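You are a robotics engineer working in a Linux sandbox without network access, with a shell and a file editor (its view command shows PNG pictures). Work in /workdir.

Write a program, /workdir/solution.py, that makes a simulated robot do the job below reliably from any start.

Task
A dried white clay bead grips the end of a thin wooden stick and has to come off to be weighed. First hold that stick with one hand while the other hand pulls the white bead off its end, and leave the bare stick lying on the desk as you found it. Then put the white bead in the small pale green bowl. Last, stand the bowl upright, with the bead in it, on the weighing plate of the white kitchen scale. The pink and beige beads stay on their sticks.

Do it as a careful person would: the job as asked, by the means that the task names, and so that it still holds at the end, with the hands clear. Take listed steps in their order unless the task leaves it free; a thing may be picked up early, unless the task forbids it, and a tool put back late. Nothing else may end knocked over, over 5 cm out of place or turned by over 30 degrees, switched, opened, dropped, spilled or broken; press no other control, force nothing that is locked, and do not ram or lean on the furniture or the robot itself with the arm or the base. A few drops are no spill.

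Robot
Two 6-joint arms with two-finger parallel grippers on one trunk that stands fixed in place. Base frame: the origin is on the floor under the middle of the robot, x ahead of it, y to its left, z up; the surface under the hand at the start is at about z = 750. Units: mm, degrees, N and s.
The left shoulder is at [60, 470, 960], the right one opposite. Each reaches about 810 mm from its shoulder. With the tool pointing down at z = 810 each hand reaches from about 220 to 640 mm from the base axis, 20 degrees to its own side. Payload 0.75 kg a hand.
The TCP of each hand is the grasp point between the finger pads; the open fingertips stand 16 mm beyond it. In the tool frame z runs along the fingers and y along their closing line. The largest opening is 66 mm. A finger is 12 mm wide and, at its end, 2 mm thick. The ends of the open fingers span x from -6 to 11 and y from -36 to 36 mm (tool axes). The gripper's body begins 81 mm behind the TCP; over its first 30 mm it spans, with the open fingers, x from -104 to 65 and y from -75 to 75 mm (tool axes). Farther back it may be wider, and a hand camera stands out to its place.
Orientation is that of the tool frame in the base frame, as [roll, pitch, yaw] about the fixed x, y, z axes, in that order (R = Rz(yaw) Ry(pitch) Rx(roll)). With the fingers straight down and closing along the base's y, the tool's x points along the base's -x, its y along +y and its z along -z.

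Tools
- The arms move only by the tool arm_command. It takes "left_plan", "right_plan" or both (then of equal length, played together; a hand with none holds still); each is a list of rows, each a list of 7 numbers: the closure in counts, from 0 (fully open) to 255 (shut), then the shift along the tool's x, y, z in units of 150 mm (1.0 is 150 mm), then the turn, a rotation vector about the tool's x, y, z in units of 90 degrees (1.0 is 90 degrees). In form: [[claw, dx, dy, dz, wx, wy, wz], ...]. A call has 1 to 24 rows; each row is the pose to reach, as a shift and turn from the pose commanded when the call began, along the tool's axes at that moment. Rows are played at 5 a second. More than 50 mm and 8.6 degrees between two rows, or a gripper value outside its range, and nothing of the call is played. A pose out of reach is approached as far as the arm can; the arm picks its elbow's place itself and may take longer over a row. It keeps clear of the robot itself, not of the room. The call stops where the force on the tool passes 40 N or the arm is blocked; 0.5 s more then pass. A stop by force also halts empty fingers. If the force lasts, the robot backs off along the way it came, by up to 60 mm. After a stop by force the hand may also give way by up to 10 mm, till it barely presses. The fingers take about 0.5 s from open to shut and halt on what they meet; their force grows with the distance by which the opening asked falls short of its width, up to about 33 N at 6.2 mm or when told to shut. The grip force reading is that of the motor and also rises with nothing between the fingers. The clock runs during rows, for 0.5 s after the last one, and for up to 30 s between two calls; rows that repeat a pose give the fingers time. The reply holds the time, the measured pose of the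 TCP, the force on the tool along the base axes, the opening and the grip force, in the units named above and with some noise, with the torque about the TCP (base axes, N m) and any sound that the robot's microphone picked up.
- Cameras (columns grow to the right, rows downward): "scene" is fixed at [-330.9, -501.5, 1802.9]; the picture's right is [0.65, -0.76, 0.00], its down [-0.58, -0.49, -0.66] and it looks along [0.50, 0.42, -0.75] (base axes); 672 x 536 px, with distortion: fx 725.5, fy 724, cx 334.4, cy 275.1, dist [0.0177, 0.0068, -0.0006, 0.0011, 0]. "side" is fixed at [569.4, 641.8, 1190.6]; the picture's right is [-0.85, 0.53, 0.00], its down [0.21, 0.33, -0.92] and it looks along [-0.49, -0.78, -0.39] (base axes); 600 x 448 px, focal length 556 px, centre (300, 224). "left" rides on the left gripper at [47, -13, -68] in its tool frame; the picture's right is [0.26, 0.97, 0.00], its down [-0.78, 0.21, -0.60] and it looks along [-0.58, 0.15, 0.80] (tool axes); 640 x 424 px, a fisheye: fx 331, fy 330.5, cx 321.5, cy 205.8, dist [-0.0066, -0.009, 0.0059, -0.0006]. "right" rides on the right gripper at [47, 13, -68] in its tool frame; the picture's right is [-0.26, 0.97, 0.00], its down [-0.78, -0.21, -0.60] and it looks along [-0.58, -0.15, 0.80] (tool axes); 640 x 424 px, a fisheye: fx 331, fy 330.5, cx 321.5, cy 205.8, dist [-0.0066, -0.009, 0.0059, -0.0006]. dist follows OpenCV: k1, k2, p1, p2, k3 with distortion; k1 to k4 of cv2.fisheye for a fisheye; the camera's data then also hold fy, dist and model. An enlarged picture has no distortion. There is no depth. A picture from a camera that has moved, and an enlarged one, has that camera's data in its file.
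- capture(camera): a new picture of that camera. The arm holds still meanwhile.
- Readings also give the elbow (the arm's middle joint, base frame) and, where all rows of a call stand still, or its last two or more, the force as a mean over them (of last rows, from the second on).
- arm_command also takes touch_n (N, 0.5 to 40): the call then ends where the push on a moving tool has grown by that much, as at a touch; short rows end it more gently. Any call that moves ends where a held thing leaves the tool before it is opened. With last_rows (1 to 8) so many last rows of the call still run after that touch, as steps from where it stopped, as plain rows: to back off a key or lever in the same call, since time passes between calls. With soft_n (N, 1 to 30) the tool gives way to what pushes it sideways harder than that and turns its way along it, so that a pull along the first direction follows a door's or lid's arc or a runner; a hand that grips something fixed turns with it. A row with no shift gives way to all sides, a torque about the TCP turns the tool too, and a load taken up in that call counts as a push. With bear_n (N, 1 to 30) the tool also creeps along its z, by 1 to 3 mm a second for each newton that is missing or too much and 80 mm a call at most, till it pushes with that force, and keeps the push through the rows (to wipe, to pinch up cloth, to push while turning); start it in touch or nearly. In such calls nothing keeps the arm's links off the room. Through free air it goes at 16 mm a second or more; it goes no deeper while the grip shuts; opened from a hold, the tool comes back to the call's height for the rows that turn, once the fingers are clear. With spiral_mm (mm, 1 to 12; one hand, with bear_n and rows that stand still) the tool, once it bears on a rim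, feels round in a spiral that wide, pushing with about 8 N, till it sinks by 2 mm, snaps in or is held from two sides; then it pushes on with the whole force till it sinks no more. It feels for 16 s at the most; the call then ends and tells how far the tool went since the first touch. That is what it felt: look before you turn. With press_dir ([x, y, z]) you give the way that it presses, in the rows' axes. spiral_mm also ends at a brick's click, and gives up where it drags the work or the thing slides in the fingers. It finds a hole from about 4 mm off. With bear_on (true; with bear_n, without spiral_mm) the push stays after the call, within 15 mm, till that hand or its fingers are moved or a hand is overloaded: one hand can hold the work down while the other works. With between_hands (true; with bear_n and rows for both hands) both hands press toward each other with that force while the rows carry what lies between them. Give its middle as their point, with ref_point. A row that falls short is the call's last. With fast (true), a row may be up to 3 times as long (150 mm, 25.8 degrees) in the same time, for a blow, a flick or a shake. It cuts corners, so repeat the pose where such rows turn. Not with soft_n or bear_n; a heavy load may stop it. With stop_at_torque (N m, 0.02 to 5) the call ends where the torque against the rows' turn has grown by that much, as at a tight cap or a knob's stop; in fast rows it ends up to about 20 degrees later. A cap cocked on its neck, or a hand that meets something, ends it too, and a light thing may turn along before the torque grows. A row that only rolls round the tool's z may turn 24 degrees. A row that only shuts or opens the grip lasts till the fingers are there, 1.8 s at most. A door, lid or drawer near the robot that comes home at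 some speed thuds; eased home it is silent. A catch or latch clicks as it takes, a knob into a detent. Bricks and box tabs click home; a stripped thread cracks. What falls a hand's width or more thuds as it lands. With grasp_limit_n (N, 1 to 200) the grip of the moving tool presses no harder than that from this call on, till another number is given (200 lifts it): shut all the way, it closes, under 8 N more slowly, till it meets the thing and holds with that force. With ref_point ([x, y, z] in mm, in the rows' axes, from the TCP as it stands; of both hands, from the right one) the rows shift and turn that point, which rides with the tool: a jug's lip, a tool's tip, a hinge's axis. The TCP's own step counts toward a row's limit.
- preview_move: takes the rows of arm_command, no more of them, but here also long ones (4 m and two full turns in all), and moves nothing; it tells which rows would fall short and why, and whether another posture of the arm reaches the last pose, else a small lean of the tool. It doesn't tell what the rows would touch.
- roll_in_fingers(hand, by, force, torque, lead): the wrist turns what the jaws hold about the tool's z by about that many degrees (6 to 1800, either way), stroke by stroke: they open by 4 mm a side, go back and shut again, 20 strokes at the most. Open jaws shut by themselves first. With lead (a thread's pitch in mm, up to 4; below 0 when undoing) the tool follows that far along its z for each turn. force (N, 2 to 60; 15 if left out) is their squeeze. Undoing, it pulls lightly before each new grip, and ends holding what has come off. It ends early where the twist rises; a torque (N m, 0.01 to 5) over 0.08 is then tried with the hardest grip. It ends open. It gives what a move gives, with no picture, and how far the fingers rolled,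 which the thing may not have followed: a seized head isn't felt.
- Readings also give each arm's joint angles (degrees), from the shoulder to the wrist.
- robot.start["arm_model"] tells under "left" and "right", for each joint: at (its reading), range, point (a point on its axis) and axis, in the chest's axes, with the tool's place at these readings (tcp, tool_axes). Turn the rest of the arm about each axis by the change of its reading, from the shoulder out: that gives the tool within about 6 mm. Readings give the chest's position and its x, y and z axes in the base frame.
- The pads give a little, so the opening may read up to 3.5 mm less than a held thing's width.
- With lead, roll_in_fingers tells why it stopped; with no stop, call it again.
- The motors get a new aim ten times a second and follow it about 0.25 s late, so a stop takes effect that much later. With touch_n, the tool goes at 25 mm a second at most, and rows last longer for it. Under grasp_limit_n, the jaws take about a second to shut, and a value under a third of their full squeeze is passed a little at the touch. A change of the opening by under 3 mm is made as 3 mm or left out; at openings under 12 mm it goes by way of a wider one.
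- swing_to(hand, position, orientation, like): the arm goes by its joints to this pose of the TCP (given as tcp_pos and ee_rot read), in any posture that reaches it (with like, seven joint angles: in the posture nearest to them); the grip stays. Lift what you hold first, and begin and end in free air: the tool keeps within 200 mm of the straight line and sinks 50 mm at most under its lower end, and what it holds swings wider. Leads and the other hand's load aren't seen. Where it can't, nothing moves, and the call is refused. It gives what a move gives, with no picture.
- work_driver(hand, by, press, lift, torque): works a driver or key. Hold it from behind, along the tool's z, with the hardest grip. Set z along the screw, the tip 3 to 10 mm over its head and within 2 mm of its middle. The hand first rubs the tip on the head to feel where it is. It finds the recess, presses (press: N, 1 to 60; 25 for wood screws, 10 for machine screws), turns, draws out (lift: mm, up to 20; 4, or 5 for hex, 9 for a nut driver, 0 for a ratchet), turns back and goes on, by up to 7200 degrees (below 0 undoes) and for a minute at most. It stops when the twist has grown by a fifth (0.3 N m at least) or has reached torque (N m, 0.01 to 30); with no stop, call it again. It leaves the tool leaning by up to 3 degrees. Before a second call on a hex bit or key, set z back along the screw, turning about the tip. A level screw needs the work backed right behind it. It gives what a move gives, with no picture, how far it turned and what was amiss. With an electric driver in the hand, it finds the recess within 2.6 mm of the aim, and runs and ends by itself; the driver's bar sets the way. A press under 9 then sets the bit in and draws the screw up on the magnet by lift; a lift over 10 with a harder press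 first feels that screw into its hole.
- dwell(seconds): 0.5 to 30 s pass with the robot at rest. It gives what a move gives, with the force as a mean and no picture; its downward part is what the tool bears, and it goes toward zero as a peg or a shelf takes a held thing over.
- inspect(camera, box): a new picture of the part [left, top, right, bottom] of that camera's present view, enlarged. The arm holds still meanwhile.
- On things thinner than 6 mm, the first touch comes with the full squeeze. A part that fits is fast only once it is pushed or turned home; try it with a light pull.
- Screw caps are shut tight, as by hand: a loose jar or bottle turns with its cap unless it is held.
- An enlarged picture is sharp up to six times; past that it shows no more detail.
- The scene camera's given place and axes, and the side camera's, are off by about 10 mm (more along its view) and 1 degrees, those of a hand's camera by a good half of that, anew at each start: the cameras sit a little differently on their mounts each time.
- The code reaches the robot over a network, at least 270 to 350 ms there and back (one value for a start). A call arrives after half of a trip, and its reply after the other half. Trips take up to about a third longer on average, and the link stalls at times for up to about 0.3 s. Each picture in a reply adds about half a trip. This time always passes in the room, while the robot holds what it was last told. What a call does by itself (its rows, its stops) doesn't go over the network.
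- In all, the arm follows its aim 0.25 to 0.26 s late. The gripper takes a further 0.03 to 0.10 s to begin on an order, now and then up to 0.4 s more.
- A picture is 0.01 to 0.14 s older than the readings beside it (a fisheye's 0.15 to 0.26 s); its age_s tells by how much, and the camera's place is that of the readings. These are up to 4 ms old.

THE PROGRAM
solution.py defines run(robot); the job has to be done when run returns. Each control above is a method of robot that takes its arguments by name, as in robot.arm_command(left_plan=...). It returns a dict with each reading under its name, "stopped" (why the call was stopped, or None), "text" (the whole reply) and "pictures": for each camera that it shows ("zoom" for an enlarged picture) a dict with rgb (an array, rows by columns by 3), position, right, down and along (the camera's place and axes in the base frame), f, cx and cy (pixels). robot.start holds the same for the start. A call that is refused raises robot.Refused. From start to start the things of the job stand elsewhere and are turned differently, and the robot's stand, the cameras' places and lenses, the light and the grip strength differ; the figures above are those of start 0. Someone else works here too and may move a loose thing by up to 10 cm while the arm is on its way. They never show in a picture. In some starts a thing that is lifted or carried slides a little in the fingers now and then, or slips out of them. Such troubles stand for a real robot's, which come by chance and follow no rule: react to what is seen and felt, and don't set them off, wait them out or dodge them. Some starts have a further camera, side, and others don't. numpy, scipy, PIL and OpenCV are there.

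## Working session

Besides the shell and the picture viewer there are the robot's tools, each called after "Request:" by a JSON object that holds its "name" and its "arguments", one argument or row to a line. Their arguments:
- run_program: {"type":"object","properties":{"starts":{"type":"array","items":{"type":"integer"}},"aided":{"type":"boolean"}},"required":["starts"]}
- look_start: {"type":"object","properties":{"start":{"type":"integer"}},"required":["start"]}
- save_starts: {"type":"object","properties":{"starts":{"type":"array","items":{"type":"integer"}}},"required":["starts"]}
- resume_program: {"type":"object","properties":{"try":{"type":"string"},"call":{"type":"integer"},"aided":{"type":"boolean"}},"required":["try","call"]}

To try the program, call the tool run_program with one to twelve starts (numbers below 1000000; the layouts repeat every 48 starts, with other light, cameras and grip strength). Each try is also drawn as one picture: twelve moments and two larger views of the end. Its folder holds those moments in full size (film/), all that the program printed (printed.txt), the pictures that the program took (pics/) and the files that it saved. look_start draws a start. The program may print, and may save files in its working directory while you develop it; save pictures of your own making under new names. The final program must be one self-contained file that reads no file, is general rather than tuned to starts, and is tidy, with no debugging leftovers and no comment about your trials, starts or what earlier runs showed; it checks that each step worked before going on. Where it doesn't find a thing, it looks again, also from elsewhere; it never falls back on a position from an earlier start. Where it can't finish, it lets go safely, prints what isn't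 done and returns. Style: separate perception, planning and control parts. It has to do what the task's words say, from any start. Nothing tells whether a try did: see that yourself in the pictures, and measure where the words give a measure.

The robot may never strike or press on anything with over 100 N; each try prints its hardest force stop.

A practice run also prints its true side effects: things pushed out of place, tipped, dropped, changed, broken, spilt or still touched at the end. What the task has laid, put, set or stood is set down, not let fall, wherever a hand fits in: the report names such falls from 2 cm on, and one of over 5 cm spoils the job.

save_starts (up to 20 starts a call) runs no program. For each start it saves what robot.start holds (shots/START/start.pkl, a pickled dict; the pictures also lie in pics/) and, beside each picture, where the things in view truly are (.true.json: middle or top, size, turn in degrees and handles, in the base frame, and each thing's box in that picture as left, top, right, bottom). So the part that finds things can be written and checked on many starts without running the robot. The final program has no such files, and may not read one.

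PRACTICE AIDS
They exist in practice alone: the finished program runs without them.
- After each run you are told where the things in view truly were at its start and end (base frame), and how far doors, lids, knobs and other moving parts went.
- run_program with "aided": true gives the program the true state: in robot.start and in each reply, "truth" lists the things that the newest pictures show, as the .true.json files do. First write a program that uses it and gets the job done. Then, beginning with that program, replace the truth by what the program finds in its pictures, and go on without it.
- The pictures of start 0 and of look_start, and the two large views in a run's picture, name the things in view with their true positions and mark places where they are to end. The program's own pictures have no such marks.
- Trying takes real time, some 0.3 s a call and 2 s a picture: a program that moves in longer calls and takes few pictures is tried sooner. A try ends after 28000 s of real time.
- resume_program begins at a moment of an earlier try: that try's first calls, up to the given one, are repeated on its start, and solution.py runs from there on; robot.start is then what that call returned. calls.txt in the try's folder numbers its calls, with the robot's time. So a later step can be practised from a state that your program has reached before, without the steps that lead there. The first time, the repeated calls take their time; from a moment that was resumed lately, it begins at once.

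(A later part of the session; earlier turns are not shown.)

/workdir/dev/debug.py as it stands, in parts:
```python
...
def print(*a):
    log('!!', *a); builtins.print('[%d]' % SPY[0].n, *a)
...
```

Request:
{"name": "run_program", "arguments": {
  "starts": [800001,800054,800107,800160,800213,800266,800319,800372,800425,800478,800531,800584]
}}

```text
start 800001: the program ran to its end; ended at 206 s after 127 calls; force stops 0; side effects: none; picture: runs/039_start800001/film.png
truly, at the start (base frame, mm): white bead stick middle [333.0, 86.0, 756.0], turned -90.0 degrees; white clay bead middle [296.0, 71.0, 760.0], turned -90.0 degrees; bead bowl top [327.0, -229.0, 757.0], turned 24.0 degrees; bead bowl middle [327.0, -229.0, 767.0], turned 24.0 degrees; kitchen scale pan top [328.0, 300.0, 768.0], turned -90.0 degrees; tablet next key middle [557.0, -268.0, 852.0], slid to -0.0 (shut 0.0, open 1.0); tablet back key middle [545.0, -256.0, 827.0], slid to -0.0 (shut 0.0, open 1.0); tablet power key middle [527.0, -237.0, 787.0], slid to -0.0 (shut 0.0, open 1.0); green modelling tool middle [483.0, -28.0, 756.0], turned 37.0 degrees; steel detail rod middle [544.0, -70.0, 756.0], turned 36.0 degrees; white tablet middle [608.0, -194.0, 818.0], turned -136.0 degrees; clay trimming middle [455.0, 6.0, 754.0], turned -90.0 degrees; tablet holder middle [611.0, -197.0, 817.0], turned to 0.1 degrees (shut 0.0, open -45.0); kitchen scale tare button middle [247.0, 261.0, 769.0], slid to -0.0 (shut 0.0, open 2.0); pink tablet case middle [578.0, -162.0, 756.0], turned -136.0 degrees; big clay offcut middle [552.0, -27.0, 755.0]
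truly, at the end (base frame, mm): white bead stick middle [332.0, 86.0, 752.0], turned -68.0 degrees; white clay bead middle [317.0, 297.0, 785.0], turned -6.0 degrees; bead bowl top [333.0, 303.0, 775.0], turned 32.0 degrees; bead bowl middle [333.0, 303.0, 785.0], turned 32.0 degrees; kitchen scale pan top [328.0, 300.0, 768.0], turned -90.0 degrees; kitchen scale middle [310.0, 300.0, 759.0], turned -90.0 degrees; kitchen scale tare button middle [247.0, 261.0, 769.0], slid to -0.0 (shut 0.0, open 2.0); blue clay ball middle [465.0, 335.0, 769.0]; large display base middle [500.0, -410.0, 802.0], turned -90.0 degrees; turntable plate middle [500.0, -410.0, 791.0], turned to -0.0 degrees (shut 0.0, open 360.0); white work tile middle [495.0, 360.0, 753.0], turned -88.0 degrees; modelling turntable middle [500.0, -410.0, 766.0], turned -90.0 degrees; tablet next key middle [557.0, -268.0, 852.0], slid to -0.0 (shut 0.0, open 1.0); tablet back key middle [545.0, -256.0, 827.0], slid to -0.0 (shut 0.0, open 1.0); pink clay ball middle [530.0, 395.0, 768.0]; clear clay roller middle [495.0, 463.0, 762.0], turned -89.0 degrees
truly, parts that move: tablet next key slides from 0 (shut) to 1 (open) mm: -0 at the start, -0 to -0 on the way, -0 at the end; tablet back key slides from 0 (shut) to 1 (open) mm: -0 at the start, -0 to -0 on the way, -0 at the end; tablet power key slides from 0 (shut) to 1 (open) mm: -0 at the start, -0 to -0 on the way, -0 at the end; tablet holder turns from 0 (shut) to -45 (open) degrees: 0.1 at the start, 0.1 to 0.1 on the way, 0.1 at the end; kitchen scale tare button slides from 0 (shut) to 2 (open) mm: -0 at the start, -0 to -0 on the way, -0 at the end; turntable plate turns from 0 (shut) to 360 (open) degrees: -0 at the start, -0 to -0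 on the way, -0 at the end; tablet case stand turns from 0 (shut) to -40 (open) degrees: 0 at the start, 0 to 0 on the way, 0 at the end

start 800054: the program ran to its end; ended at 203 s after 127 calls; force stops 0; side effects: none; picture: runs/039_start800054/film.png
truly, at the start (base frame, mm): white bead stick middle [333.0, 86.0, 756.0], turned -90.0 degrees; white clay bead middle [296.0, 71.0, 760.0], turned -90.0 degrees; bead bowl top [244.0, -178.0, 757.0], turned -118.0 degrees; bead bowl middle [244.0, -178.0, 767.0], turned -118.0 degrees; kitchen scale pan top [328.0, 300.0, 768.0], turned -90.0 degrees; kitchen scale tare button middle [247.0, 261.0, 769.0], slid to -0.0 (shut 0.0, open 2.0); kitchen scale middle [310.0, 300.0, 759.0], turned -90.0 degrees; tablet next key middle [557.0, -268.0, 852.0], slid to -0.0 (shut 0.0, open 1.0); tablet back key middle [545.0, -256.0, 827.0], slid to -0.0 (shut 0.0, open 1.0); green modelling tool middle [483.0, -28.0, 756.0], turned 37.0 degrees; tablet power key middle [527.0, -237.0, 787.0], slid to -0.0 (shut 0.0, open 1.0); clay trimming middle [455.0, 6.0, 754.0], turned -90.0 degrees; blue clay ball middle [465.0, 335.0, 769.0]; steel detail rod middle [544.0, -70.0, 756.0], turned 36.0 degrees; lamp head middle [652.0, -90.0, 1115.0], turned to 15.0 degrees (shut 0.0, open 30.0); white tablet middle [608.0, -194.0, 818.0], turned -136.0 degrees
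truly, at the end (base frame, mm): white bead stick middle [332.0, 86.0, 752.0], turned -68.0 degrees; white clay bead middle [336.0, 291.0, 785.0], turned 87.0 degrees; bead bowl top [334.0, 308.0, 775.0], turned -60.0 degrees; bead bowl middle [334.0, 308.0, 785.0], turned -60.0 degrees; kitchen scale pan top [328.0, 300.0, 768.0], turned -90.0 degrees; kitchen scale middle [310.0, 300.0, 759.0], turned -90.0 degrees; kitchen scale tare button middle [247.0, 261.0, 769.0], slid to -0.0 (shut 0.0, open 2.0); blue clay ball middle [465.0, 335.0, 769.0]; large display base middle [500.0, -410.0, 802.0], turned -90.0 degrees; turntable plate middle [500.0, -410.0, 791.0], turned to -0.0 degrees (shut 0.0, open 360.0); white work tile middle [495.0, 360.0, 753.0], turned -88.0 degrees; modelling turntable middle [500.0, -410.0, 766.0], turned -90.0 degrees; tablet next key middle [557.0, -268.0, 852.0], slid to -0.0 (shut 0.0, open 1.0); tablet back key middle [545.0, -256.0, 827.0], slid to -0.0 (shut 0.0, open 1.0); pink clay ball middle [530.0, 395.0, 768.0]; clear clay roller middle [495.0, 463.0, 762.0], turned -89.0 degrees
truly, parts that move: kitchen scale tare button slides from 0 (shut) to 2 (open) mm: -0 at the start, -0 to -0 on the way, -0 at the end; tablet next key slides from 0 (shut) to 1 (open) mm: -0 at the start, -0 to -0 on the way, -0 at the end; tablet back key slides from 0 (shut) to 1 (open) mm: -0 at the start, -0 to -0 on the way, -0 at the end; tablet power key slides from 0 (shut) to 1 (open) mm: -0 at the start, -0 to -0 on the way, -0 at the end; lamp head turns from 0 (shut) to 30 (open) degrees: 15 at the start, 15 to 15 on the way, 15 at the end; turntable plate turns from 0 (shut) to 360 (open) degrees: -0 at the start, -0 to -0 on the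 way, -0 at the end

start 800107: the program ran to its end; ended at 208 s after 128 calls; force stops 0; side effects: none; picture: runs/039_start800107/film.png
truly, at the start (base frame, mm): white bead stick middle [333.0, 36.0, 756.0], turned -90.0 degrees; white clay bead middle [296.0, 21.0, 760.0], turned -90.0 degrees; bead bowl top [363.0, -216.0, 757.0], turned -78.0 degrees; bead bowl middle [363.0, -216.0, 767.0], turned -78.0 degrees; kitchen scale pan top [328.0, 250.0, 768.0], turned -90.0 degrees; kitchen scale tare button middle [247.0, 211.0, 769.0], slid to -0.0 (shut 0.0, open 2.0); pointed clay offcut middle [485.0, 21.0, 755.0]; kitchen scale middle [310.0, 250.0, 759.0], turned -90.0 degrees; clay trimming middle [455.0, -44.0, 754.0], turned -90.0 degrees; green modelling tool middle [483.0, -78.0, 756.0], turned 37.0 degrees; blue clay ball middle [465.0, 285.0, 769.0]; creased clay boot middle [553.0, -28.0, 758.0]; smooth clay boot middle [613.0, 61.0, 783.0]; lamp head middle [652.0, -140.0, 1115.0], turned to 15.0 degrees (shut 0.0, open 30.0); grey craft mat middle [565.0, -49.0, 751.0], turned -90.0 degrees; oval clay offcut middle [598.0, 14.0, 755.0]
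truly, at the end (base frame, mm): white bead stick middle [333.0, 33.0, 752.0], turned -69.0 degrees; white clay bead middle [322.0, 230.0, 786.0], turned -91.0 degrees; bead bowl top [324.0, 246.0, 775.0], turned -51.0 degrees; bead bowl middle [324.0, 246.0, 785.0], turned -51.0 degrees; kitchen scale pan top [328.0, 250.0, 768.0], turned -90.0 degrees; kitchen scale middle [310.0, 250.0, 759.0], turned -90.0 degrees; kitchen scale tare button middle [247.0, 211.0, 769.0], slid to -0.0 (shut 0.0, open 2.0); blue clay ball middle [465.0, 285.0, 769.0]; white work tile middle [495.0, 310.0, 753.0], turned -88.0 degrees; tablet next key middle [557.0, -318.0, 852.0], slid to -0.0 (shut 0.0, open 1.0); tablet back key middle [545.0, -306.0, 827.0], slid to -0.0 (shut 0.0, open 1.0); clear clay roller middle [495.0, 413.0, 762.0], turned -89.0 degrees; large display base middle [500.0, -460.0, 802.0], turned -90.0 degrees; turntable plate middle [500.0, -460.0, 791.0], turned to -0.0 degrees (shut 0.0, open 360.0); tablet power key middle [527.0, -287.0, 787.0], slid to -0.0 (shut 0.0, open 1.0); pink clay ball middle [530.0, 345.0, 768.0]
truly, parts that move: kitchen scale tare button slides from 0 (shut) to 2 (open) mm: -0 at the start, -0 to -0 on the way, -0 at the end; lamp head turns from 0 (shut) to 30 (open) degrees: 15 at the start, 15 to 15 on the way, 15 at the end; tablet back key slides from 0 (shut) to 1 (open) mm: -0 at the start, -0 to -0 on the way, -0 at the end; tablet next key slides from 0 (shut) to 1 (open) mm: -0 at the start, -0 to -0 on the way, -0 at the end; tablet power key slides from 0 (shut) to 1 (open) mm: -0 at the start, -0 to -0 on the way, -0 at the end; turntable plate turns from 0 (shut) to 360 (open) degrees: -0 at the start, -0 to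 -0 on the way, -0 at the end

start 800160: the program ran to its end; ended at 207 s after 129 calls; force stops 0; side effects: none; picture: runs/039_start800160/film.png
truly, at the start (base frame, mm): white bead stick middle [333.0, -14.0, 756.0], turned -90.0 degrees; white clay bead middle [296.0, -29.0, 760.0], turned -90.0 degrees; bead bowl top [319.0, -279.0, 757.0], turned 56.0 degrees; bead bowl middle [319.0, -279.0, 767.0], turned 56.0 degrees; kitchen scale pan top [328.0, 200.0, 768.0], turned -90.0 degrees; tablet next key middle [557.0, -368.0, 852.0], slid to -0.0 (shut 0.0, open 1.0); tablet back key middle [545.0, -356.0, 827.0], slid to -0.0 (shut 0.0, open 1.0); kitchen scale tare button middle [247.0, 161.0, 769.0], slid to -0.0 (shut 0.0, open 2.0); lamp head middle [652.0, -190.0, 1115.0], turned to 15.0 degrees (shut 0.0, open 30.0); tablet power key middle [527.0, -337.0, 787.0], slid to -0.0 (shut 0.0, open 1.0); kitchen scale middle [310.0, 200.0, 759.0], turned -90.0 degrees; large display base middle [500.0, -510.0, 802.0], turned -90.0 degrees; white tablet middle [608.0, -294.0, 818.0], turned -136.0 degrees; tablet holder middle [611.0, -297.0, 817.0], turned to 0.1 degrees (shut 0.0, open -45.0); turntable plate middle [500.0, -510.0, 791.0], turned to -0.0 degrees (shut 0.0, open 360.0); blue clay ball middle [465.0, 235.0, 769.0]
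truly, at the end (base frame, mm): white bead stick middle [333.0, -15.0, 752.0], turned 112.0 degrees; white clay bead middle [339.0, 199.0, 786.0], turned -41.0 degrees; bead bowl top [332.0, 191.0, 775.0], turned 114.0 degrees; bead bowl middle [332.0, 191.0, 785.0], turned 114.0 degrees; kitchen scale pan top [328.0, 200.0, 768.0], turned -90.0 degrees; kitchen scale middle [310.0, 200.0, 759.0], turned -90.0 degrees; blue clay ball middle [465.0, 235.0, 769.0]; kitchen scale tare button middle [247.0, 161.0, 769.0], slid to -0.0 (shut 0.0, open 2.0); clear clay roller middle [495.0, 363.0, 762.0], turned -89.0 degrees; clear rolling paddle middle [465.0, 445.0, 767.0], turned -94.0 degrees; tablet back key middle [545.0, -356.0, 827.0], slid to -0.0 (shut 0.0, open 1.0); tablet next key middle [557.0, -368.0, 852.0], slid to -0.0 (shut 0.0, open 1.0); tablet power key middle [527.0, -337.0, 787.0], slid to -0.0 (shut 0.0, open 1.0); white work tile middle [495.0, 260.0, 753.0], turned -88.0 degrees; pink clay ball middle [530.0, 295.0, 768.0]; large display base middle [500.0, -510.0, 802.0], turned -90.0 degrees
truly, parts that move: tablet next key slides from 0 (shut) to 1 (open) mm: -0 at the start, -0 to -0 on the way, -0 at the end; tablet back key slides from 0 (shut) to 1 (open) mm: -0 at the start, -0 to -0 on the way, -0 at the end; kitchen scale tare button slides from 0 (shut) to 2 (open) mm: -0 at the start, -0 to -0 on the way, -0 at the end; lamp head turns from 0 (shut) to 30 (open) degrees: 15 at the start, 15 to 15 on the way, 15 at the end; tablet power key slides from 0 (shut) to 1 (open) mm: -0 at the start, -0 to -0 on the way, -0 at the end; tablet holder turns from 0 (shut) to -45 (open) degrees: 0.1 at the start, 0.1 to 0.1 on the way, 0.1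 at the end; turntable plate turns from 0 (shut) to 360 (open) degrees: -0 at the start, -0 to -0 on the way, -0 at the end

start 800213: the program ran to its end; ended at 207 s after 124 calls; force stops 0; side effects: none; picture: runs/039_start800213/film.png
truly, at the start (base frame, mm): white bead stick middle [333.0, 86.0, 756.0], turned -90.0 degrees; white clay bead middle [296.0, 71.0, 760.0], turned -90.0 degrees; bead bowl top [267.0, -171.0, 757.0], turned 175.0 degrees; bead bowl middle [267.0, -171.0, 767.0], turned 175.0 degrees; kitchen scale pan top [328.0, 300.0, 768.0], turned -90.0 degrees; green modelling tool middle [483.0, -28.0, 756.0], turned 37.0 degrees; tablet back key middle [545.0, -256.0, 827.0], slid to -0.0 (shut 0.0, open 1.0); tablet next key middle [557.0, -268.0, 852.0], slid to -0.0 (shut 0.0, open 1.0); tablet power key middle [527.0, -237.0, 787.0], slid to -0.0 (shut 0.0, open 1.0); steel detail rod middle [544.0, -70.0, 756.0], turned 36.0 degrees; kitchen scale tare button middle [247.0, 261.0, 769.0], slid to -0.0 (shut 0.0, open 2.0); kitchen scale middle [310.0, 300.0, 759.0], turned -90.0 degrees; white tablet middle [608.0, -194.0, 818.0], turned -136.0 degrees; lamp head middle [652.0, -90.0, 1115.0], turned to 15.0 degrees (shut 0.0, open 30.0); tablet holder middle [611.0, -197.0, 817.0], turned to 0.1 degrees (shut 0.0, open -45.0); big clay offcut middle [552.0, -27.0, 755.0]
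truly, at the end (base frame, mm): white bead stick middle [330.0, 87.0, 752.0], turned -69.0 degrees; white clay bead middle [338.0, 306.0, 785.0], turned 124.0 degrees; bead bowl top [331.0, 305.0, 775.0], turned -140.0 degrees; bead bowl middle [331.0, 305.0, 785.0], turned -140.0 degrees; kitchen scale pan top [328.0, 300.0, 768.0], turned -90.0 degrees; kitchen scale middle [310.0, 300.0, 759.0], turned -90.0 degrees; kitchen scale tare button middle [247.0, 261.0, 769.0], slid to -0.0 (shut 0.0, open 2.0); blue clay ball middle [465.0, 335.0, 769.0]; large display base middle [500.0, -410.0, 802.0], turned -90.0 degrees; turntable plate middle [500.0, -410.0, 791.0], turned to -0.0 degrees (shut 0.0, open 360.0); white work tile middle [495.0, 360.0, 753.0], turned -88.0 degrees; tablet next key middle [557.0, -268.0, 852.0], slid to -0.0 (shut 0.0, open 1.0); modelling turntable middle [500.0, -410.0, 766.0], turned -90.0 degrees; tablet back key middle [545.0, -256.0, 827.0], slid to -0.0 (shut 0.0, open 1.0); pink clay ball middle [530.0, 395.0, 768.0]; clear clay roller middle [495.0, 463.0, 762.0], turned -89.0 degrees
truly, parts that move: tablet back key slides from 0 (shut) to 1 (open) mm: -0 at the start, -0 to -0 on the way, -0 at the end; tablet next key slides from 0 (shut) to 1 (open) mm: -0 at the start, -0 to -0 on the way, -0 at the end; tablet power key slides from 0 (shut) to 1 (open) mm: -0 at the start, -0 to -0 on the way, -0 at the end; kitchen scale tare button slides from 0 (shut) to 2 (open) mm: -0 at the start, -0 to -0 on the way, -0 at the end; lamp head turns from 0 (shut) to 30 (open) degrees: 15 at the start, 15 to 15 on the way, 15 at the end; tablet holder turns from 0 (shut) to -45 (open) degrees: 0.1 at the start, 0.1 to 0.1 on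 the way, 0.1 at the end; turntable plate turns from 0 (shut) to 360 (open) degrees: -0 at the start, -0 to -0 on the way, -0 at the end

start 800266: the program ran to its end; ended at 171 s after 99 calls; force stops 0; side effects: none; picture: runs/039_start800266/film.png
truly, at the start (base frame, mm): white bead stick middle [333.0, 36.0, 756.0], turned -90.0 degrees; white clay bead middle [296.0, 21.0, 760.0], turned -90.0 degrees; bead bowl top [269.0, -88.0, 757.0], turned -144.0 degrees; bead bowl middle [269.0, -88.0, 767.0], turned -144.0 degrees; kitchen scale pan top [328.0, 250.0, 768.0], turned -90.0 degrees; kitchen scale tare button middle [247.0, 211.0, 769.0], slid to -0.0 (shut 0.0, open 2.0); kitchen scale middle [310.0, 250.0, 759.0], turned -90.0 degrees; green modelling tool middle [483.0, -78.0, 756.0], turned 37.0 degrees; steel detail rod middle [544.0, -120.0, 756.0], turned 36.0 degrees; blue clay ball middle [465.0, 285.0, 769.0]; pointed clay offcut middle [485.0, 21.0, 755.0]; tablet back key middle [545.0, -306.0, 827.0], slid to -0.0 (shut 0.0, open 1.0); tablet power key middle [527.0, -287.0, 787.0], slid to -0.0 (shut 0.0, open 1.0); big clay offcut middle [552.0, -77.0, 755.0]; creased clay boot middle [553.0, -28.0, 758.0]; lamp head middle [652.0, -140.0, 1115.0], turned to 15.0 degrees (shut 0.0, open 30.0)
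truly, at the end (base frame, mm): white bead stick middle [334.0, 35.0, 752.0], turned -69.0 degrees; white clay bead middle [339.0, 237.0, 785.0], turned 95.0 degrees; bead bowl top [329.0, 250.0, 775.0], turned -113.0 degrees; bead bowl middle [329.0, 250.0, 785.0], turned -113.0 degrees; kitchen scale pan top [328.0, 250.0, 768.0], turned -90.0 degrees; kitchen scale middle [310.0, 250.0, 759.0], turned -90.0 degrees; kitchen scale tare button middle [247.0, 211.0, 769.0], slid to -0.0 (shut 0.0, open 2.0); blue clay ball middle [465.0, 285.0, 769.0]; white work tile middle [495.0, 310.0, 753.0], turned -88.0 degrees; clear clay roller middle [495.0, 413.0, 762.0], turned -89.0 degrees; tablet back key middle [545.0, -306.0, 827.0], slid to -0.0 (shut 0.0, open 1.0); large display base middle [500.0, -460.0, 802.0], turned -90.0 degrees; tablet next key middle [557.0, -318.0, 852.0], slid to -0.0 (shut 0.0, open 1.0); turntable plate middle [500.0, -460.0, 791.0], turned to -0.0 degrees (shut 0.0, open 360.0); tablet power key middle [527.0, -287.0, 787.0], slid to -0.0 (shut 0.0, open 1.0); clear rolling paddle middle [465.0, 495.0, 767.0], turned -94.0 degrees
truly, parts that move: kitchen scale tare button slides from 0 (shut) to 2 (open) mm: -0 at the start, -0 to -0 on the way, -0 at the end; tablet back key slides from 0 (shut) to 1 (open) mm: -0 at the start, -0 to -0 on the way, -0 at the end; tablet power key slides from 0 (shut) to 1 (open) mm: -0 at the start, -0 to -0 on the way, -0 at the end; lamp head turns from 0 (shut) to 30 (open) degrees: 15 at the start, 15 to 15 on the way, 15 at the end; tablet next key slides from 0 (shut) to 1 (open) mm: -0 at the start, -0 to -0 on the way, -0 at the end; turntable plate turns from 0 (shut) to 360 (open) degrees: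 -0 at the start, -0 to -0 on the way, -0 at the end

start 800319: the program ran to its end; ended at 161 s after 97 calls; force stops 0; side effects: none; picture: runs/039_start800319/film.png
truly, at the start (base frame, mm): white bead stick middle [383.0, -14.0, 756.0], turned -90.0 degrees; white clay bead middle [346.0, -29.0, 760.0], turned -90.0 degrees; bead bowl top [277.0, -138.0, 757.0], turned 153.0 degrees; bead bowl middle [277.0, -138.0, 767.0], turned 153.0 degrees; kitchen scale pan top [378.0, 200.0, 768.0], turned -90.0 degrees; kitchen scale middle [360.0, 200.0, 759.0], turned -90.0 degrees; kitchen scale tare button middle [297.0, 161.0, 769.0], slid to -0.0 (shut 0.0, open 2.0); blue clay ball middle [515.0, 235.0, 769.0]; white work tile middle [545.0, 260.0, 753.0], turned -88.0 degrees; black clay ball middle [588.0, 225.0, 765.0]; pointed clay offcut middle [535.0, -29.0, 755.0]; pink clay ball middle [580.0, 295.0, 768.0]; clay trimming middle [505.0, -94.0, 754.0], turned -90.0 degrees; clear clay roller middle [545.0, 363.0, 762.0], turned -89.0 degrees; smooth clay boot middle [663.0, 11.0, 783.0]; green modelling tool middle [533.0, -128.0, 756.0], turned 37.0 degrees
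truly, at the end (base frame, mm): white bead stick middle [382.0, -13.0, 752.0], turned -68.0 degrees; white clay bead middle [376.0, 204.0, 786.0], turned 14.0 degrees; bead bowl top [379.0, 203.0, 775.0], turned 173.0 degrees; bead bowl middle [379.0, 203.0, 785.0], turned 173.0 degrees; kitchen scale pan top [378.0, 200.0, 768.0], turned -90.0 degrees; kitchen scale middle [360.0, 200.0, 759.0], turned -90.0 degrees; kitchen scale tare button middle [297.0, 161.0, 769.0], slid to -0.0 (shut 0.0, open 2.0); blue clay ball middle [515.0, 235.0, 769.0]; clear rolling paddle middle [515.0, 445.0, 767.0], turned -94.0 degrees; clear clay roller middle [545.0, 363.0, 762.0], turned -89.0 degrees; white work tile middle [545.0, 260.0, 753.0], turned -88.0 degrees; tablet power key middle [577.0, -337.0, 787.0], slid to -0.0 (shut 0.0, open 1.0); tablet back key middle [595.0, -356.0, 827.0], slid to -0.0 (shut 0.0, open 1.0); tablet next key middle [607.0, -368.0, 852.0], slid to -0.0 (shut 0.0, open 1.0); pink clay ball middle [580.0, 295.0, 768.0]; large display base middle [550.0, -510.0, 802.0], turned -90.0 degrees
truly, parts that move: kitchen scale tare button slides from 0 (shut) to 2 (open) mm: -0 at the start, -0 to -0 on the way, -0 at the end; tablet power key slides from 0 (shut) to 1 (open) mm: -0 at the start, -0 to -0 on the way, -0 at the end; tablet back key slides from 0 (shut) to 1 (open) mm: -0 at the start, -0 to -0 on the way, -0 at the end; tablet next key slides from 0 (shut) to 1 (open) mm: -0 at the start, -0 to -0 on the way, -0 at the end; turntable plate turns from 0 (shut) to 360 (open) degrees: -0 at the start, -0 to -0 on the way, -0 at the end

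start 800372: the program ran to its end; ended at 205 s after 127 calls; force stops 0; side effects: none; picture: runs/039_start800372/film.png
truly, at the start (base frame, mm): white bead stick middle [333.0, 36.0, 756.0], turned -90.0 degrees; white clay bead middle [296.0, 21.0, 760.0], turned -90.0 degrees; bead bowl top [279.0, -173.0, 757.0], turned -21.0 degrees; bead bowl middle [279.0, -173.0, 767.0], turned -21.0 degrees; kitchen scale pan top [328.0, 250.0, 768.0], turned -90.0 degrees; green modelling tool middle [483.0, -78.0, 756.0], turned 37.0 degrees; steel detail rod middle [544.0, -120.0, 756.0], turned 36.0 degrees; tablet back key middle [545.0, -306.0, 827.0], slid to -0.0 (shut 0.0, open 1.0); tablet next key middle [557.0, -318.0, 852.0], slid to -0.0 (shut 0.0, open 1.0); tablet power key middle [527.0, -287.0, 787.0], slid to -0.0 (shut 0.0, open 1.0); kitchen scale tare button middle [247.0, 211.0, 769.0], slid to -0.0 (shut 0.0, open 2.0); big clay offcut middle [552.0, -77.0, 755.0]; white tablet middle [608.0, -244.0, 818.0], turned -136.0 degrees; tablet holder middle [611.0, -247.0, 817.0], turned to 0.1 degrees (shut 0.0, open -45.0); kitchen scale middle [310.0, 250.0, 759.0], turned -90.0 degrees; pink tablet case middle [578.0, -212.0, 756.0], turned -136.0 degrees
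truly, at the end (base frame, mm): white bead stick middle [333.0, 36.0, 752.0], turned -70.0 degrees; white clay bead middle [313.0, 239.0, 785.0], turned -64.0 degrees; bead bowl top [321.0, 247.0, 775.0], turned -42.0 degrees; bead bowl middle [321.0, 247.0, 785.0], turned -42.0 degrees; kitchen scale pan top [328.0, 250.0, 768.0], turned -90.0 degrees; kitchen scale middle [310.0, 250.0, 759.0], turned -90.0 degrees; kitchen scale tare button middle [247.0, 211.0, 769.0], slid to -0.0 (shut 0.0, open 2.0); blue clay ball middle [465.0, 285.0, 769.0]; white work tile middle [495.0, 310.0, 753.0], turned -88.0 degrees; clear clay roller middle [495.0, 413.0, 762.0], turned -89.0 degrees; tablet back key middle [545.0, -306.0, 827.0], slid to -0.0 (shut 0.0, open 1.0); tablet next key middle [557.0, -318.0, 852.0], slid to -0.0 (shut 0.0, open 1.0); large display base middle [500.0, -460.0, 802.0], turned -90.0 degrees; turntable plate middle [500.0, -460.0, 791.0], turned to -0.0 degrees (shut 0.0, open 360.0); tablet power key middle [527.0, -287.0, 787.0], slid to -0.0 (shut 0.0, open 1.0); pink clay ball middle [530.0, 345.0, 768.0]
truly, parts that move: tablet back key slides from 0 (shut) to 1 (open) mm: -0 at the start, -0 to -0 on the way, -0 at the end; tablet next key slides from 0 (shut) to 1 (open) mm: -0 at the start, -0 to -0 on the way, -0 at the end; tablet power key slides from 0 (shut) to 1 (open) mm: -0 at the start, -0 to -0 on the way, -0 at the end; kitchen scale tare button slides from 0 (shut) to 2 (open) mm: -0 at the start, -0 to -0 on the way, -0 at the end; tablet holder turns from 0 (shut) to -45 (open) degrees: 0.1 at the start, 0.1 to 0.1 on the way, 0.1 at the end; turntable plate turns from 0 (shut) to 360 (open) degrees: -0 at the start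, -0 to -0 on the way, -0 at the end

start 800425: the program ran to its end; ended at 215 s after 124 calls; force stops 0; side effects: none; picture: runs/039_start800425/film.png
truly, at the start (base frame, mm): white bead stick middle [333.0, 36.0, 756.0], turned -90.0 degrees; white clay bead middle [296.0, 21.0, 760.0], turned -90.0 degrees; bead bowl top [260.0, -267.0, 757.0], turned 143.0 degrees; bead bowl middle [260.0, -267.0, 767.0], turned 143.0 degrees; kitchen scale pan top [328.0, 250.0, 768.0], turned -90.0 degrees; tablet next key middle [557.0, -318.0, 852.0], slid to -0.0 (shut 0.0, open 1.0); tablet back key middle [545.0, -306.0, 827.0], slid to -0.0 (shut 0.0, open 1.0); tablet power key middle [527.0, -287.0, 787.0], slid to -0.0 (shut 0.0, open 1.0); lamp head middle [652.0, -140.0, 1115.0], turned to 15.0 degrees (shut 0.0, open 30.0); green modelling tool middle [483.0, -78.0, 756.0], turned 37.0 degrees; white tablet middle [608.0, -244.0, 818.0], turned -136.0 degrees; tablet holder middle [611.0, -247.0, 817.0], turned to 0.1 degrees (shut 0.0, open -45.0); kitchen scale tare button middle [247.0, 211.0, 769.0], slid to -0.0 (shut 0.0, open 2.0); steel detail rod middle [544.0, -120.0, 756.0], turned 36.0 degrees; pink tablet case middle [578.0, -212.0, 756.0], turned -136.0 degrees; kitchen scale middle [310.0, 250.0, 759.0], turned -90.0 degrees
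truly, at the end (base frame, mm): white bead stick middle [332.0, 34.0, 752.0], turned -68.0 degrees; white clay bead middle [354.0, 238.0, 785.0], turned -29.0 degrees; bead bowl top [341.0, 249.0, 775.0], turned -173.0 degrees; bead bowl middle [341.0, 249.0, 785.0], turned -173.0 degrees; kitchen scale pan top [328.0, 250.0, 768.0], turned -90.0 degrees; kitchen scale middle [310.0, 250.0, 759.0], turned -90.0 degrees; kitchen scale tare button middle [247.0, 211.0, 769.0], slid to -0.0 (shut 0.0, open 2.0); blue clay ball middle [465.0, 285.0, 769.0]; white work tile middle [495.0, 310.0, 753.0], turned -88.0 degrees; clear clay roller middle [495.0, 413.0, 762.0], turned -89.0 degrees; tablet back key middle [545.0, -306.0, 827.0], slid to -0.0 (shut 0.0, open 1.0); tablet next key middle [557.0, -318.0, 852.0], slid to -0.0 (shut 0.0, open 1.0); large display base middle [500.0, -460.0, 802.0], turned -90.0 degrees; turntable plate middle [500.0, -460.0, 791.0], turned to -0.0 degrees (shut 0.0, open 360.0); tablet power key middle [527.0, -287.0, 787.0], slid to -0.0 (shut 0.0, open 1.0); clear rolling paddle middle [465.0, 495.0, 767.0], turned -94.0 degrees
truly, parts that move: tablet next key slides from 0 (shut) to 1 (open) mm: -0 at the start, -0 to -0 on the way, -0 at the end; tablet back key slides from 0 (shut) to 1 (open) mm: -0 at the start, -0 to -0 on the way, -0 at the end; tablet power key slides from 0 (shut) to 1 (open) mm: -0 at the start, -0 to -0 on the way, -0 at the end; lamp head turns from 0 (shut) to 30 (open) degrees: 15 at the start, 15 to 15 on the way, 15 at the end; tablet holder turns from 0 (shut) to -45 (open) degrees: 0.1 at the start, 0.1 to 0.1 on the way, 0.1 at the end; kitchen scale tare button slides from 0 (shut) to 2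 (open) mm: -0 at the start, -0 to -0 on the way, -0 at the end; turntable plate turns from 0 (shut) to 360 (open) degrees: -0 at the start, -0 to -0 on the way, -0 at the end

start 800478: the program ran to its end; ended at 200 s after 114 calls; force stops 0; side effects: none; picture: runs/039_start800478/film.png
truly, at the start (base frame, mm): white bead stick middle [333.0, 36.0, 756.0], turned -90.0 degrees; white clay bead middle [296.0, 21.0, 760.0], turned -90.0 degrees; bead bowl top [293.0, -260.0, 757.0], turned 78.0 degrees; bead bowl middle [293.0, -260.0, 767.0], turned 78.0 degrees; kitchen scale pan top [328.0, 250.0, 768.0], turned -90.0 degrees; kitchen scale tare button middle [247.0, 211.0, 769.0], slid to -0.0 (shut 0.0, open 2.0); kitchen scale middle [310.0, 250.0, 759.0], turned -90.0 degrees; pointed clay offcut middle [485.0, 21.0, 755.0]; clay trimming middle [455.0, -44.0, 754.0], turned -90.0 degrees; lamp head middle [652.0, -140.0, 1115.0], turned to 15.0 degrees (shut 0.0, open 30.0); blue clay ball middle [465.0, 285.0, 769.0]; tablet next key middle [557.0, -318.0, 852.0], slid to -0.0 (shut 0.0, open 1.0); green modelling tool middle [483.0, -78.0, 756.0], turned 37.0 degrees; tablet back key middle [545.0, -306.0, 827.0], slid to -0.0 (shut 0.0, open 1.0); creased clay boot middle [553.0, -28.0, 758.0]; steel detail rod middle [544.0, -120.0, 756.0], turned 36.0 degrees
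truly, at the end (base frame, mm): white bead stick middle [334.0, 37.0, 752.0], turned -68.0 degrees; white clay bead middle [319.0, 257.0, 785.0], turned 28.0 degrees; bead bowl top [333.0, 257.0, 775.0], turned 89.0 degrees; bead bowl middle [333.0, 257.0, 785.0], turned 89.0 degrees; kitchen scale pan top [328.0, 250.0, 768.0], turned -90.0 degrees; kitchen scale middle [310.0, 250.0, 759.0], turned -90.0 degrees; kitchen scale tare button middle [247.0, 211.0, 769.0], slid to -0.0 (shut 0.0, open 2.0); blue clay ball middle [465.0, 285.0, 769.0]; white work tile middle [495.0, 310.0, 753.0], turned -88.0 degrees; large display base middle [500.0, -460.0, 802.0], turned -90.0 degrees; tablet back key middle [545.0, -306.0, 827.0], slid to -0.0 (shut 0.0, open 1.0); tablet next key middle [557.0, -318.0, 852.0], slid to -0.0 (shut 0.0, open 1.0); clear clay roller middle [495.0, 413.0, 762.0], turned -89.0 degrees; turntable plate middle [500.0, -460.0, 791.0], turned to -0.0 degrees (shut 0.0, open 360.0); tablet power key middle [527.0, -287.0, 787.0], slid to -0.0 (shut 0.0, open 1.0); pink clay ball middle [530.0, 345.0, 768.0]
truly, parts that move: kitchen scale tare button slides from 0 (shut) to 2 (open) mm: -0 at the start, -0 to -0 on the way, -0 at the end; lamp head turns from 0 (shut) to 30 (open) degrees: 15 at the start, 15 to 15 on the way, 15 at the end; tablet next key slides from 0 (shut) to 1 (open) mm: -0 at the start, -0 to -0 on the way, -0 at the end; tablet back key slides from 0 (shut) to 1 (open) mm: -0 at the start, -0 to -0 on the way, -0 at the end; tablet power key slides from 0 (shut) to 1 (open) mm: -0 at the start, -0 to -0 on the way, -0 at the end; turntable plate turns from 0 (shut) to 360 (open) degrees: -0 at the start, -0 to -0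 on the way, -0 at the end
While trying to stand the bowl on the scale: stopped in row 10 (right hand): the held thing left the tool; the commanded pose is now the measured one.

start 800531: the program ran to its end; ended at 196 s after 120 calls; force stops 0; side effects: none; picture: runs/039_start800531/film.png
truly, at the start (base frame, mm): white bead stick middle [333.0, 36.0, 756.0], turned -90.0 degrees; white clay bead middle [296.0, 21.0, 760.0], turned -90.0 degrees; bead bowl top [311.0, -152.0, 757.0], turned -48.0 degrees; bead bowl middle [311.0, -152.0, 767.0], turned -48.0 degrees; kitchen scale pan top [328.0, 250.0, 768.0], turned -90.0 degrees; kitchen scale tare button middle [247.0, 211.0, 769.0], slid to -0.0 (shut 0.0, open 2.0); lamp head middle [652.0, -140.0, 1115.0], turned to 15.0 degrees (shut 0.0, open 30.0); kitchen scale middle [310.0, 250.0, 759.0], turned -90.0 degrees; clay trimming middle [455.0, -44.0, 754.0], turned -90.0 degrees; green modelling tool middle [483.0, -78.0, 756.0], turned 37.0 degrees; tablet next key middle [557.0, -318.0, 852.0], slid to -0.0 (shut 0.0, open 1.0); tablet back key middle [545.0, -306.0, 827.0], slid to -0.0 (shut 0.0, open 1.0); steel detail rod middle [544.0, -120.0, 756.0], turned 36.0 degrees; blue clay ball middle [465.0, 285.0, 769.0]; tablet power key middle [527.0, -287.0, 787.0], slid to -0.0 (shut 0.0, open 1.0); pointed clay offcut middle [485.0, 21.0, 755.0]
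truly, at the end (base frame, mm): white bead stick middle [332.0, 36.0, 752.0], turned -69.0 degrees; white clay bead middle [335.0, 228.0, 785.0], turned 69.0 degrees; bead bowl top [328.0, 243.0, 775.0], turned 8.0 degrees; bead bowl middle [328.0, 243.0, 785.0], turned 8.0 degrees; kitchen scale pan top [328.0, 250.0, 768.0], turned -90.0 degrees; kitchen scale middle [310.0, 250.0, 759.0], turned -90.0 degrees; kitchen scale tare button middle [247.0, 211.0, 769.0], slid to -0.0 (shut 0.0, open 2.0); blue clay ball middle [465.0, 285.0, 769.0]; white work tile middle [495.0, 310.0, 753.0], turned -88.0 degrees; clear clay roller middle [495.0, 413.0, 762.0], turned -89.0 degrees; tablet back key middle [545.0, -306.0, 827.0], slid to -0.0 (shut 0.0, open 1.0); tablet next key middle [557.0, -318.0, 852.0], slid to -0.0 (shut 0.0, open 1.0); large display base middle [500.0, -460.0, 802.0], turned -90.0 degrees; tablet power key middle [527.0, -287.0, 787.0], slid to -0.0 (shut 0.0, open 1.0); turntable plate middle [500.0, -460.0, 791.0], turned to -0.0 degrees (shut 0.0, open 360.0); pink clay ball middle [530.0, 345.0, 768.0]
truly, parts that move: kitchen scale tare button slides from 0 (shut) to 2 (open) mm: -0 at the start, -0 to -0 on the way, -0 at the end; lamp head turns from 0 (shut) to 30 (open) degrees: 15 at the start, 15 to 15 on the way, 15 at the end; tablet next key slides from 0 (shut) to 1 (open) mm: -0 at the start, -0 to -0 on the way, -0 at the end; tablet back key slides from 0 (shut) to 1 (open) mm: -0 at the start, -0 to -0 on the way, -0 at the end; tablet power key slides from 0 (shut) to 1 (open) mm: -0 at the start, -0 to -0 on the way, -0 at the end; turntable plate turns from 0 (shut) to 360 (open) degrees: -0 at the start, -0 to -0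 on the way, -0 at the end

start 800584: the program ran to its end; ended at 207 s after 128 calls; force stops 0; side effects: none; picture: runs/039_start800584/film.png
truly, at the start (base frame, mm): white bead stick middle [333.0, 86.0, 756.0], turned -90.0 degrees; white clay bead middle [296.0, 71.0, 760.0], turned -90.0 degrees; bead bowl top [295.0, -239.0, 757.0], turned 145.0 degrees; bead bowl middle [295.0, -239.0, 767.0], turned 145.0 degrees; kitchen scale pan top [328.0, 300.0, 768.0], turned -90.0 degrees; lamp head middle [652.0, -90.0, 1115.0], turned to 15.0 degrees (shut 0.0, open 30.0); tablet next key middle [557.0, -268.0, 852.0], slid to -0.0 (shut 0.0, open 1.0); kitchen scale tare button middle [247.0, 261.0, 769.0], slid to -0.0 (shut 0.0, open 2.0); tablet back key middle [545.0, -256.0, 827.0], slid to -0.0 (shut 0.0, open 1.0); green modelling tool middle [483.0, -28.0, 756.0], turned 37.0 degrees; clay trimming middle [455.0, 6.0, 754.0], turned -90.0 degrees; tablet power key middle [527.0, -237.0, 787.0], slid to -0.0 (shut 0.0, open 1.0); steel detail rod middle [544.0, -70.0, 756.0], turned 36.0 degrees; kitchen scale middle [310.0, 300.0, 759.0], turned -90.0 degrees; white tablet middle [608.0, -194.0, 818.0], turned -136.0 degrees; tablet holder middle [611.0, -197.0, 817.0], turned to 0.1 degrees (shut 0.0, open -45.0)
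truly, at the end (base frame, mm): white bead stick middle [333.0, 84.0, 752.0], turned -69.0 degrees; white clay bead middle [319.0, 281.0, 785.0], turned 2.0 degrees; bead bowl top [327.0, 286.0, 775.0], turned 112.0 degrees; bead bowl middle [327.0, 286.0, 785.0], turned 112.0 degrees; kitchen scale pan top [328.0, 300.0, 768.0], turned -90.0 degrees; kitchen scale middle [310.0, 300.0, 759.0], turned -90.0 degrees; kitchen scale tare button middle [247.0, 261.0, 769.0], slid to -0.0 (shut 0.0, open 2.0); blue clay ball middle [465.0, 335.0, 769.0]; large display base middle [500.0, -410.0, 802.0], turned -90.0 degrees; turntable plate middle [500.0, -410.0, 791.0], turned to -0.0 degrees (shut 0.0, open 360.0); white work tile middle [495.0, 360.0, 753.0], turned -88.0 degrees; modelling turntable middle [500.0, -410.0, 766.0], turned -90.0 degrees; tablet next key middle [557.0, -268.0, 852.0], slid to -0.0 (shut 0.0, open 1.0); tablet back key middle [545.0, -256.0, 827.0], slid to -0.0 (shut 0.0, open 1.0); clear clay roller middle [495.0, 463.0, 762.0], turned -89.0 degrees; pink clay ball middle [530.0, 395.0, 768.0]
truly, parts that move: lamp head turns from 0 (shut) to 30 (open) degrees: 15 at the start, 15 to 15 on the way, 15 at the end; tablet next key slides from 0 (shut) to 1 (open) mm: -0 at the start, -0 to -0 on the way, -0 at the end; kitchen scale tare button slides from 0 (shut) to 2 (open) mm: -0 at the start, -0 to -0 on the way, -0 at the end; tablet back key slides from 0 (shut) to 1 (open) mm: -0 at the start, -0 to -0 on the way, -0 at the end; tablet power key slides from 0 (shut) to 1 (open) mm: -0 at the start, -0 to -0 on the way, -0 at the end; tablet holder turns from 0 (shut) to -45 (open) degrees: 0.1 at the start, 0.1 to 0.1 on the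 way, 0.1 at the end; turntable plate turns from 0 (shut) to 360 (open) degrees: -0 at the start, -0 to -0 on the way, -0 at the end; tablet case stand turns from 0 (shut) to -40 (open) degrees: 0 at the start, 0 to 0 on the way, 0 at the end
```

```bash
cd /workdir && cmp solution.py runs/039_start800001/solution.py && echo same-as-run && ls runs/039_start800001/film && for r in runs/039_*; do echo "$r: $(cat $r/printed.txt | tr '\n' '|')"; done; python3 - <<'E'
import glob, numpy as np, cv2
tiles=[]
for r in sorted(glob.glob('/workdir/runs/039_*')):
    f=sorted(glob.glob(r+'/film/*.png')+glob.glob(r+'/film/*.jpg'))
    last=[x for x in f][-1]
    print(last, cv2.imread(last).shape)
    break
E
```

```text
same-as-run
00_0s.png
01_7s.png
02_26s.png
03_47s.png
04_63s.png
05_83s.png
06_94s.png
07_115s.png
08_138s.png
09_157s.png
10_185s.png
11_206s.png
runs/039_start800001: 
runs/039_start800054: 
runs/039_start800107: 
runs/039_start800160: 
runs/039_start800213: 
runs/039_start800266: 
runs/039_start800319: 
runs/039_start800372: 
runs/039_start800425: 
runs/039_start800478: While trying to stand the bowl on the scale: stopped in row 10 (right hand): the held thing left the tool; the commanded pose is now the measured one.|
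runs/039_start800531: 
runs/039_start800584: 
/workdir/runs/039_start800001/film/11_206s.png (400, 640, 3)
```

View /workdir/runs/039_start800478/film.png

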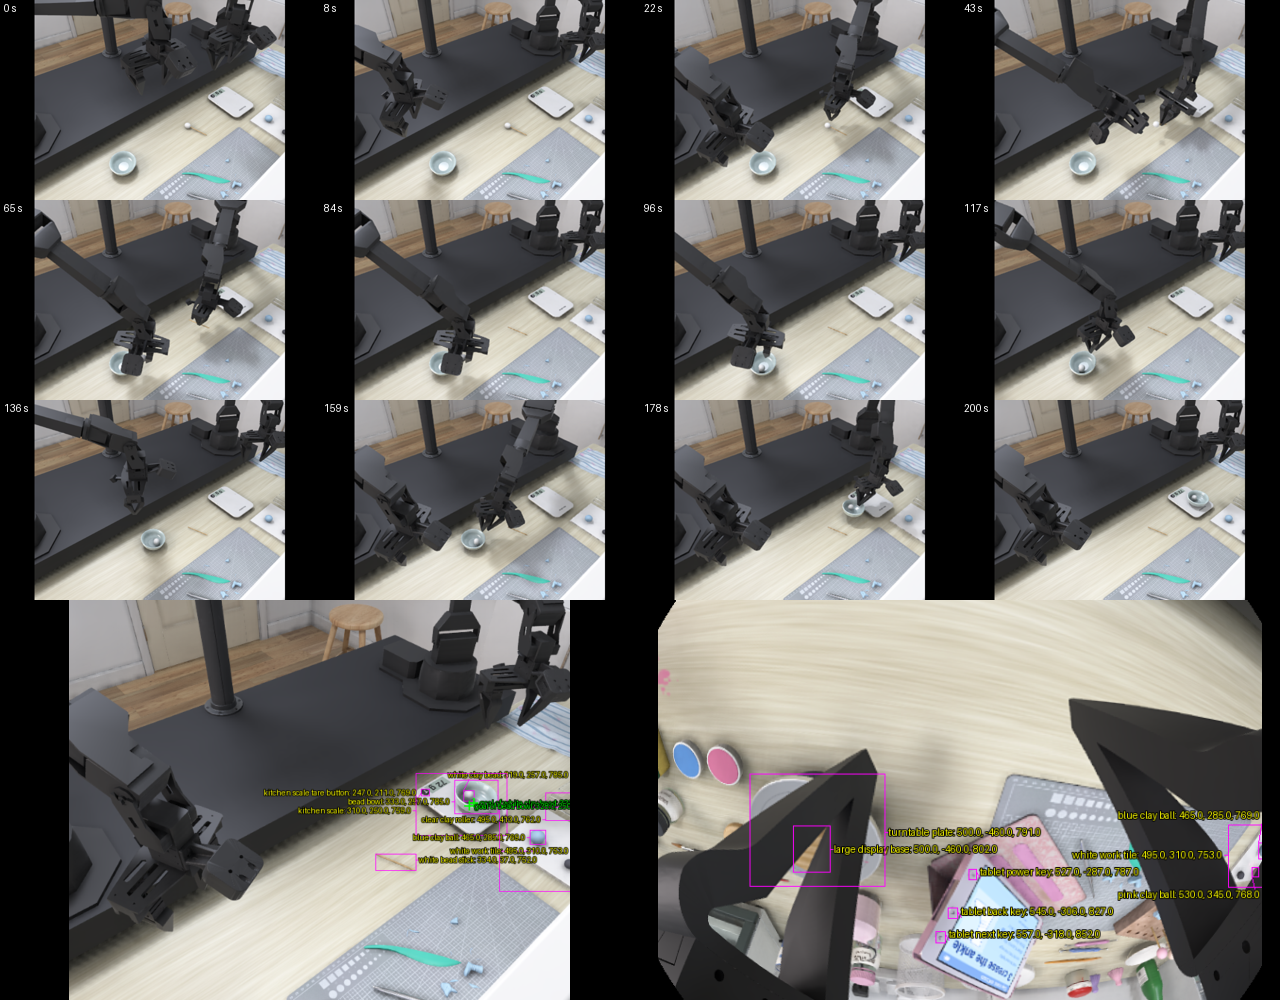

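```bash
cd /workdir && python3 - <<'E'
import glob, numpy as np, cv2
tiles=[]
for r in sorted(glob.glob('/workdir/runs/039_*')):
    im=cv2.imread(sorted(glob.glob(r+'/film/*.png'))[-1])[90:330,300:580]
    im=cv2.resize(im,None,fx=1.4,fy=1.4,interpolation=cv2.INTER_CUBIC)
    tiles.append(cv2.putText(im,r[-6:],(5,20),0,0.7,(0,255,255),2))
cv2.imwrite('/tmp/ends039.png',np.vstack([np.hstack(tiles[i:i+4]) for i in range(0,12,4)]))
E
```

```text
(no output)
```

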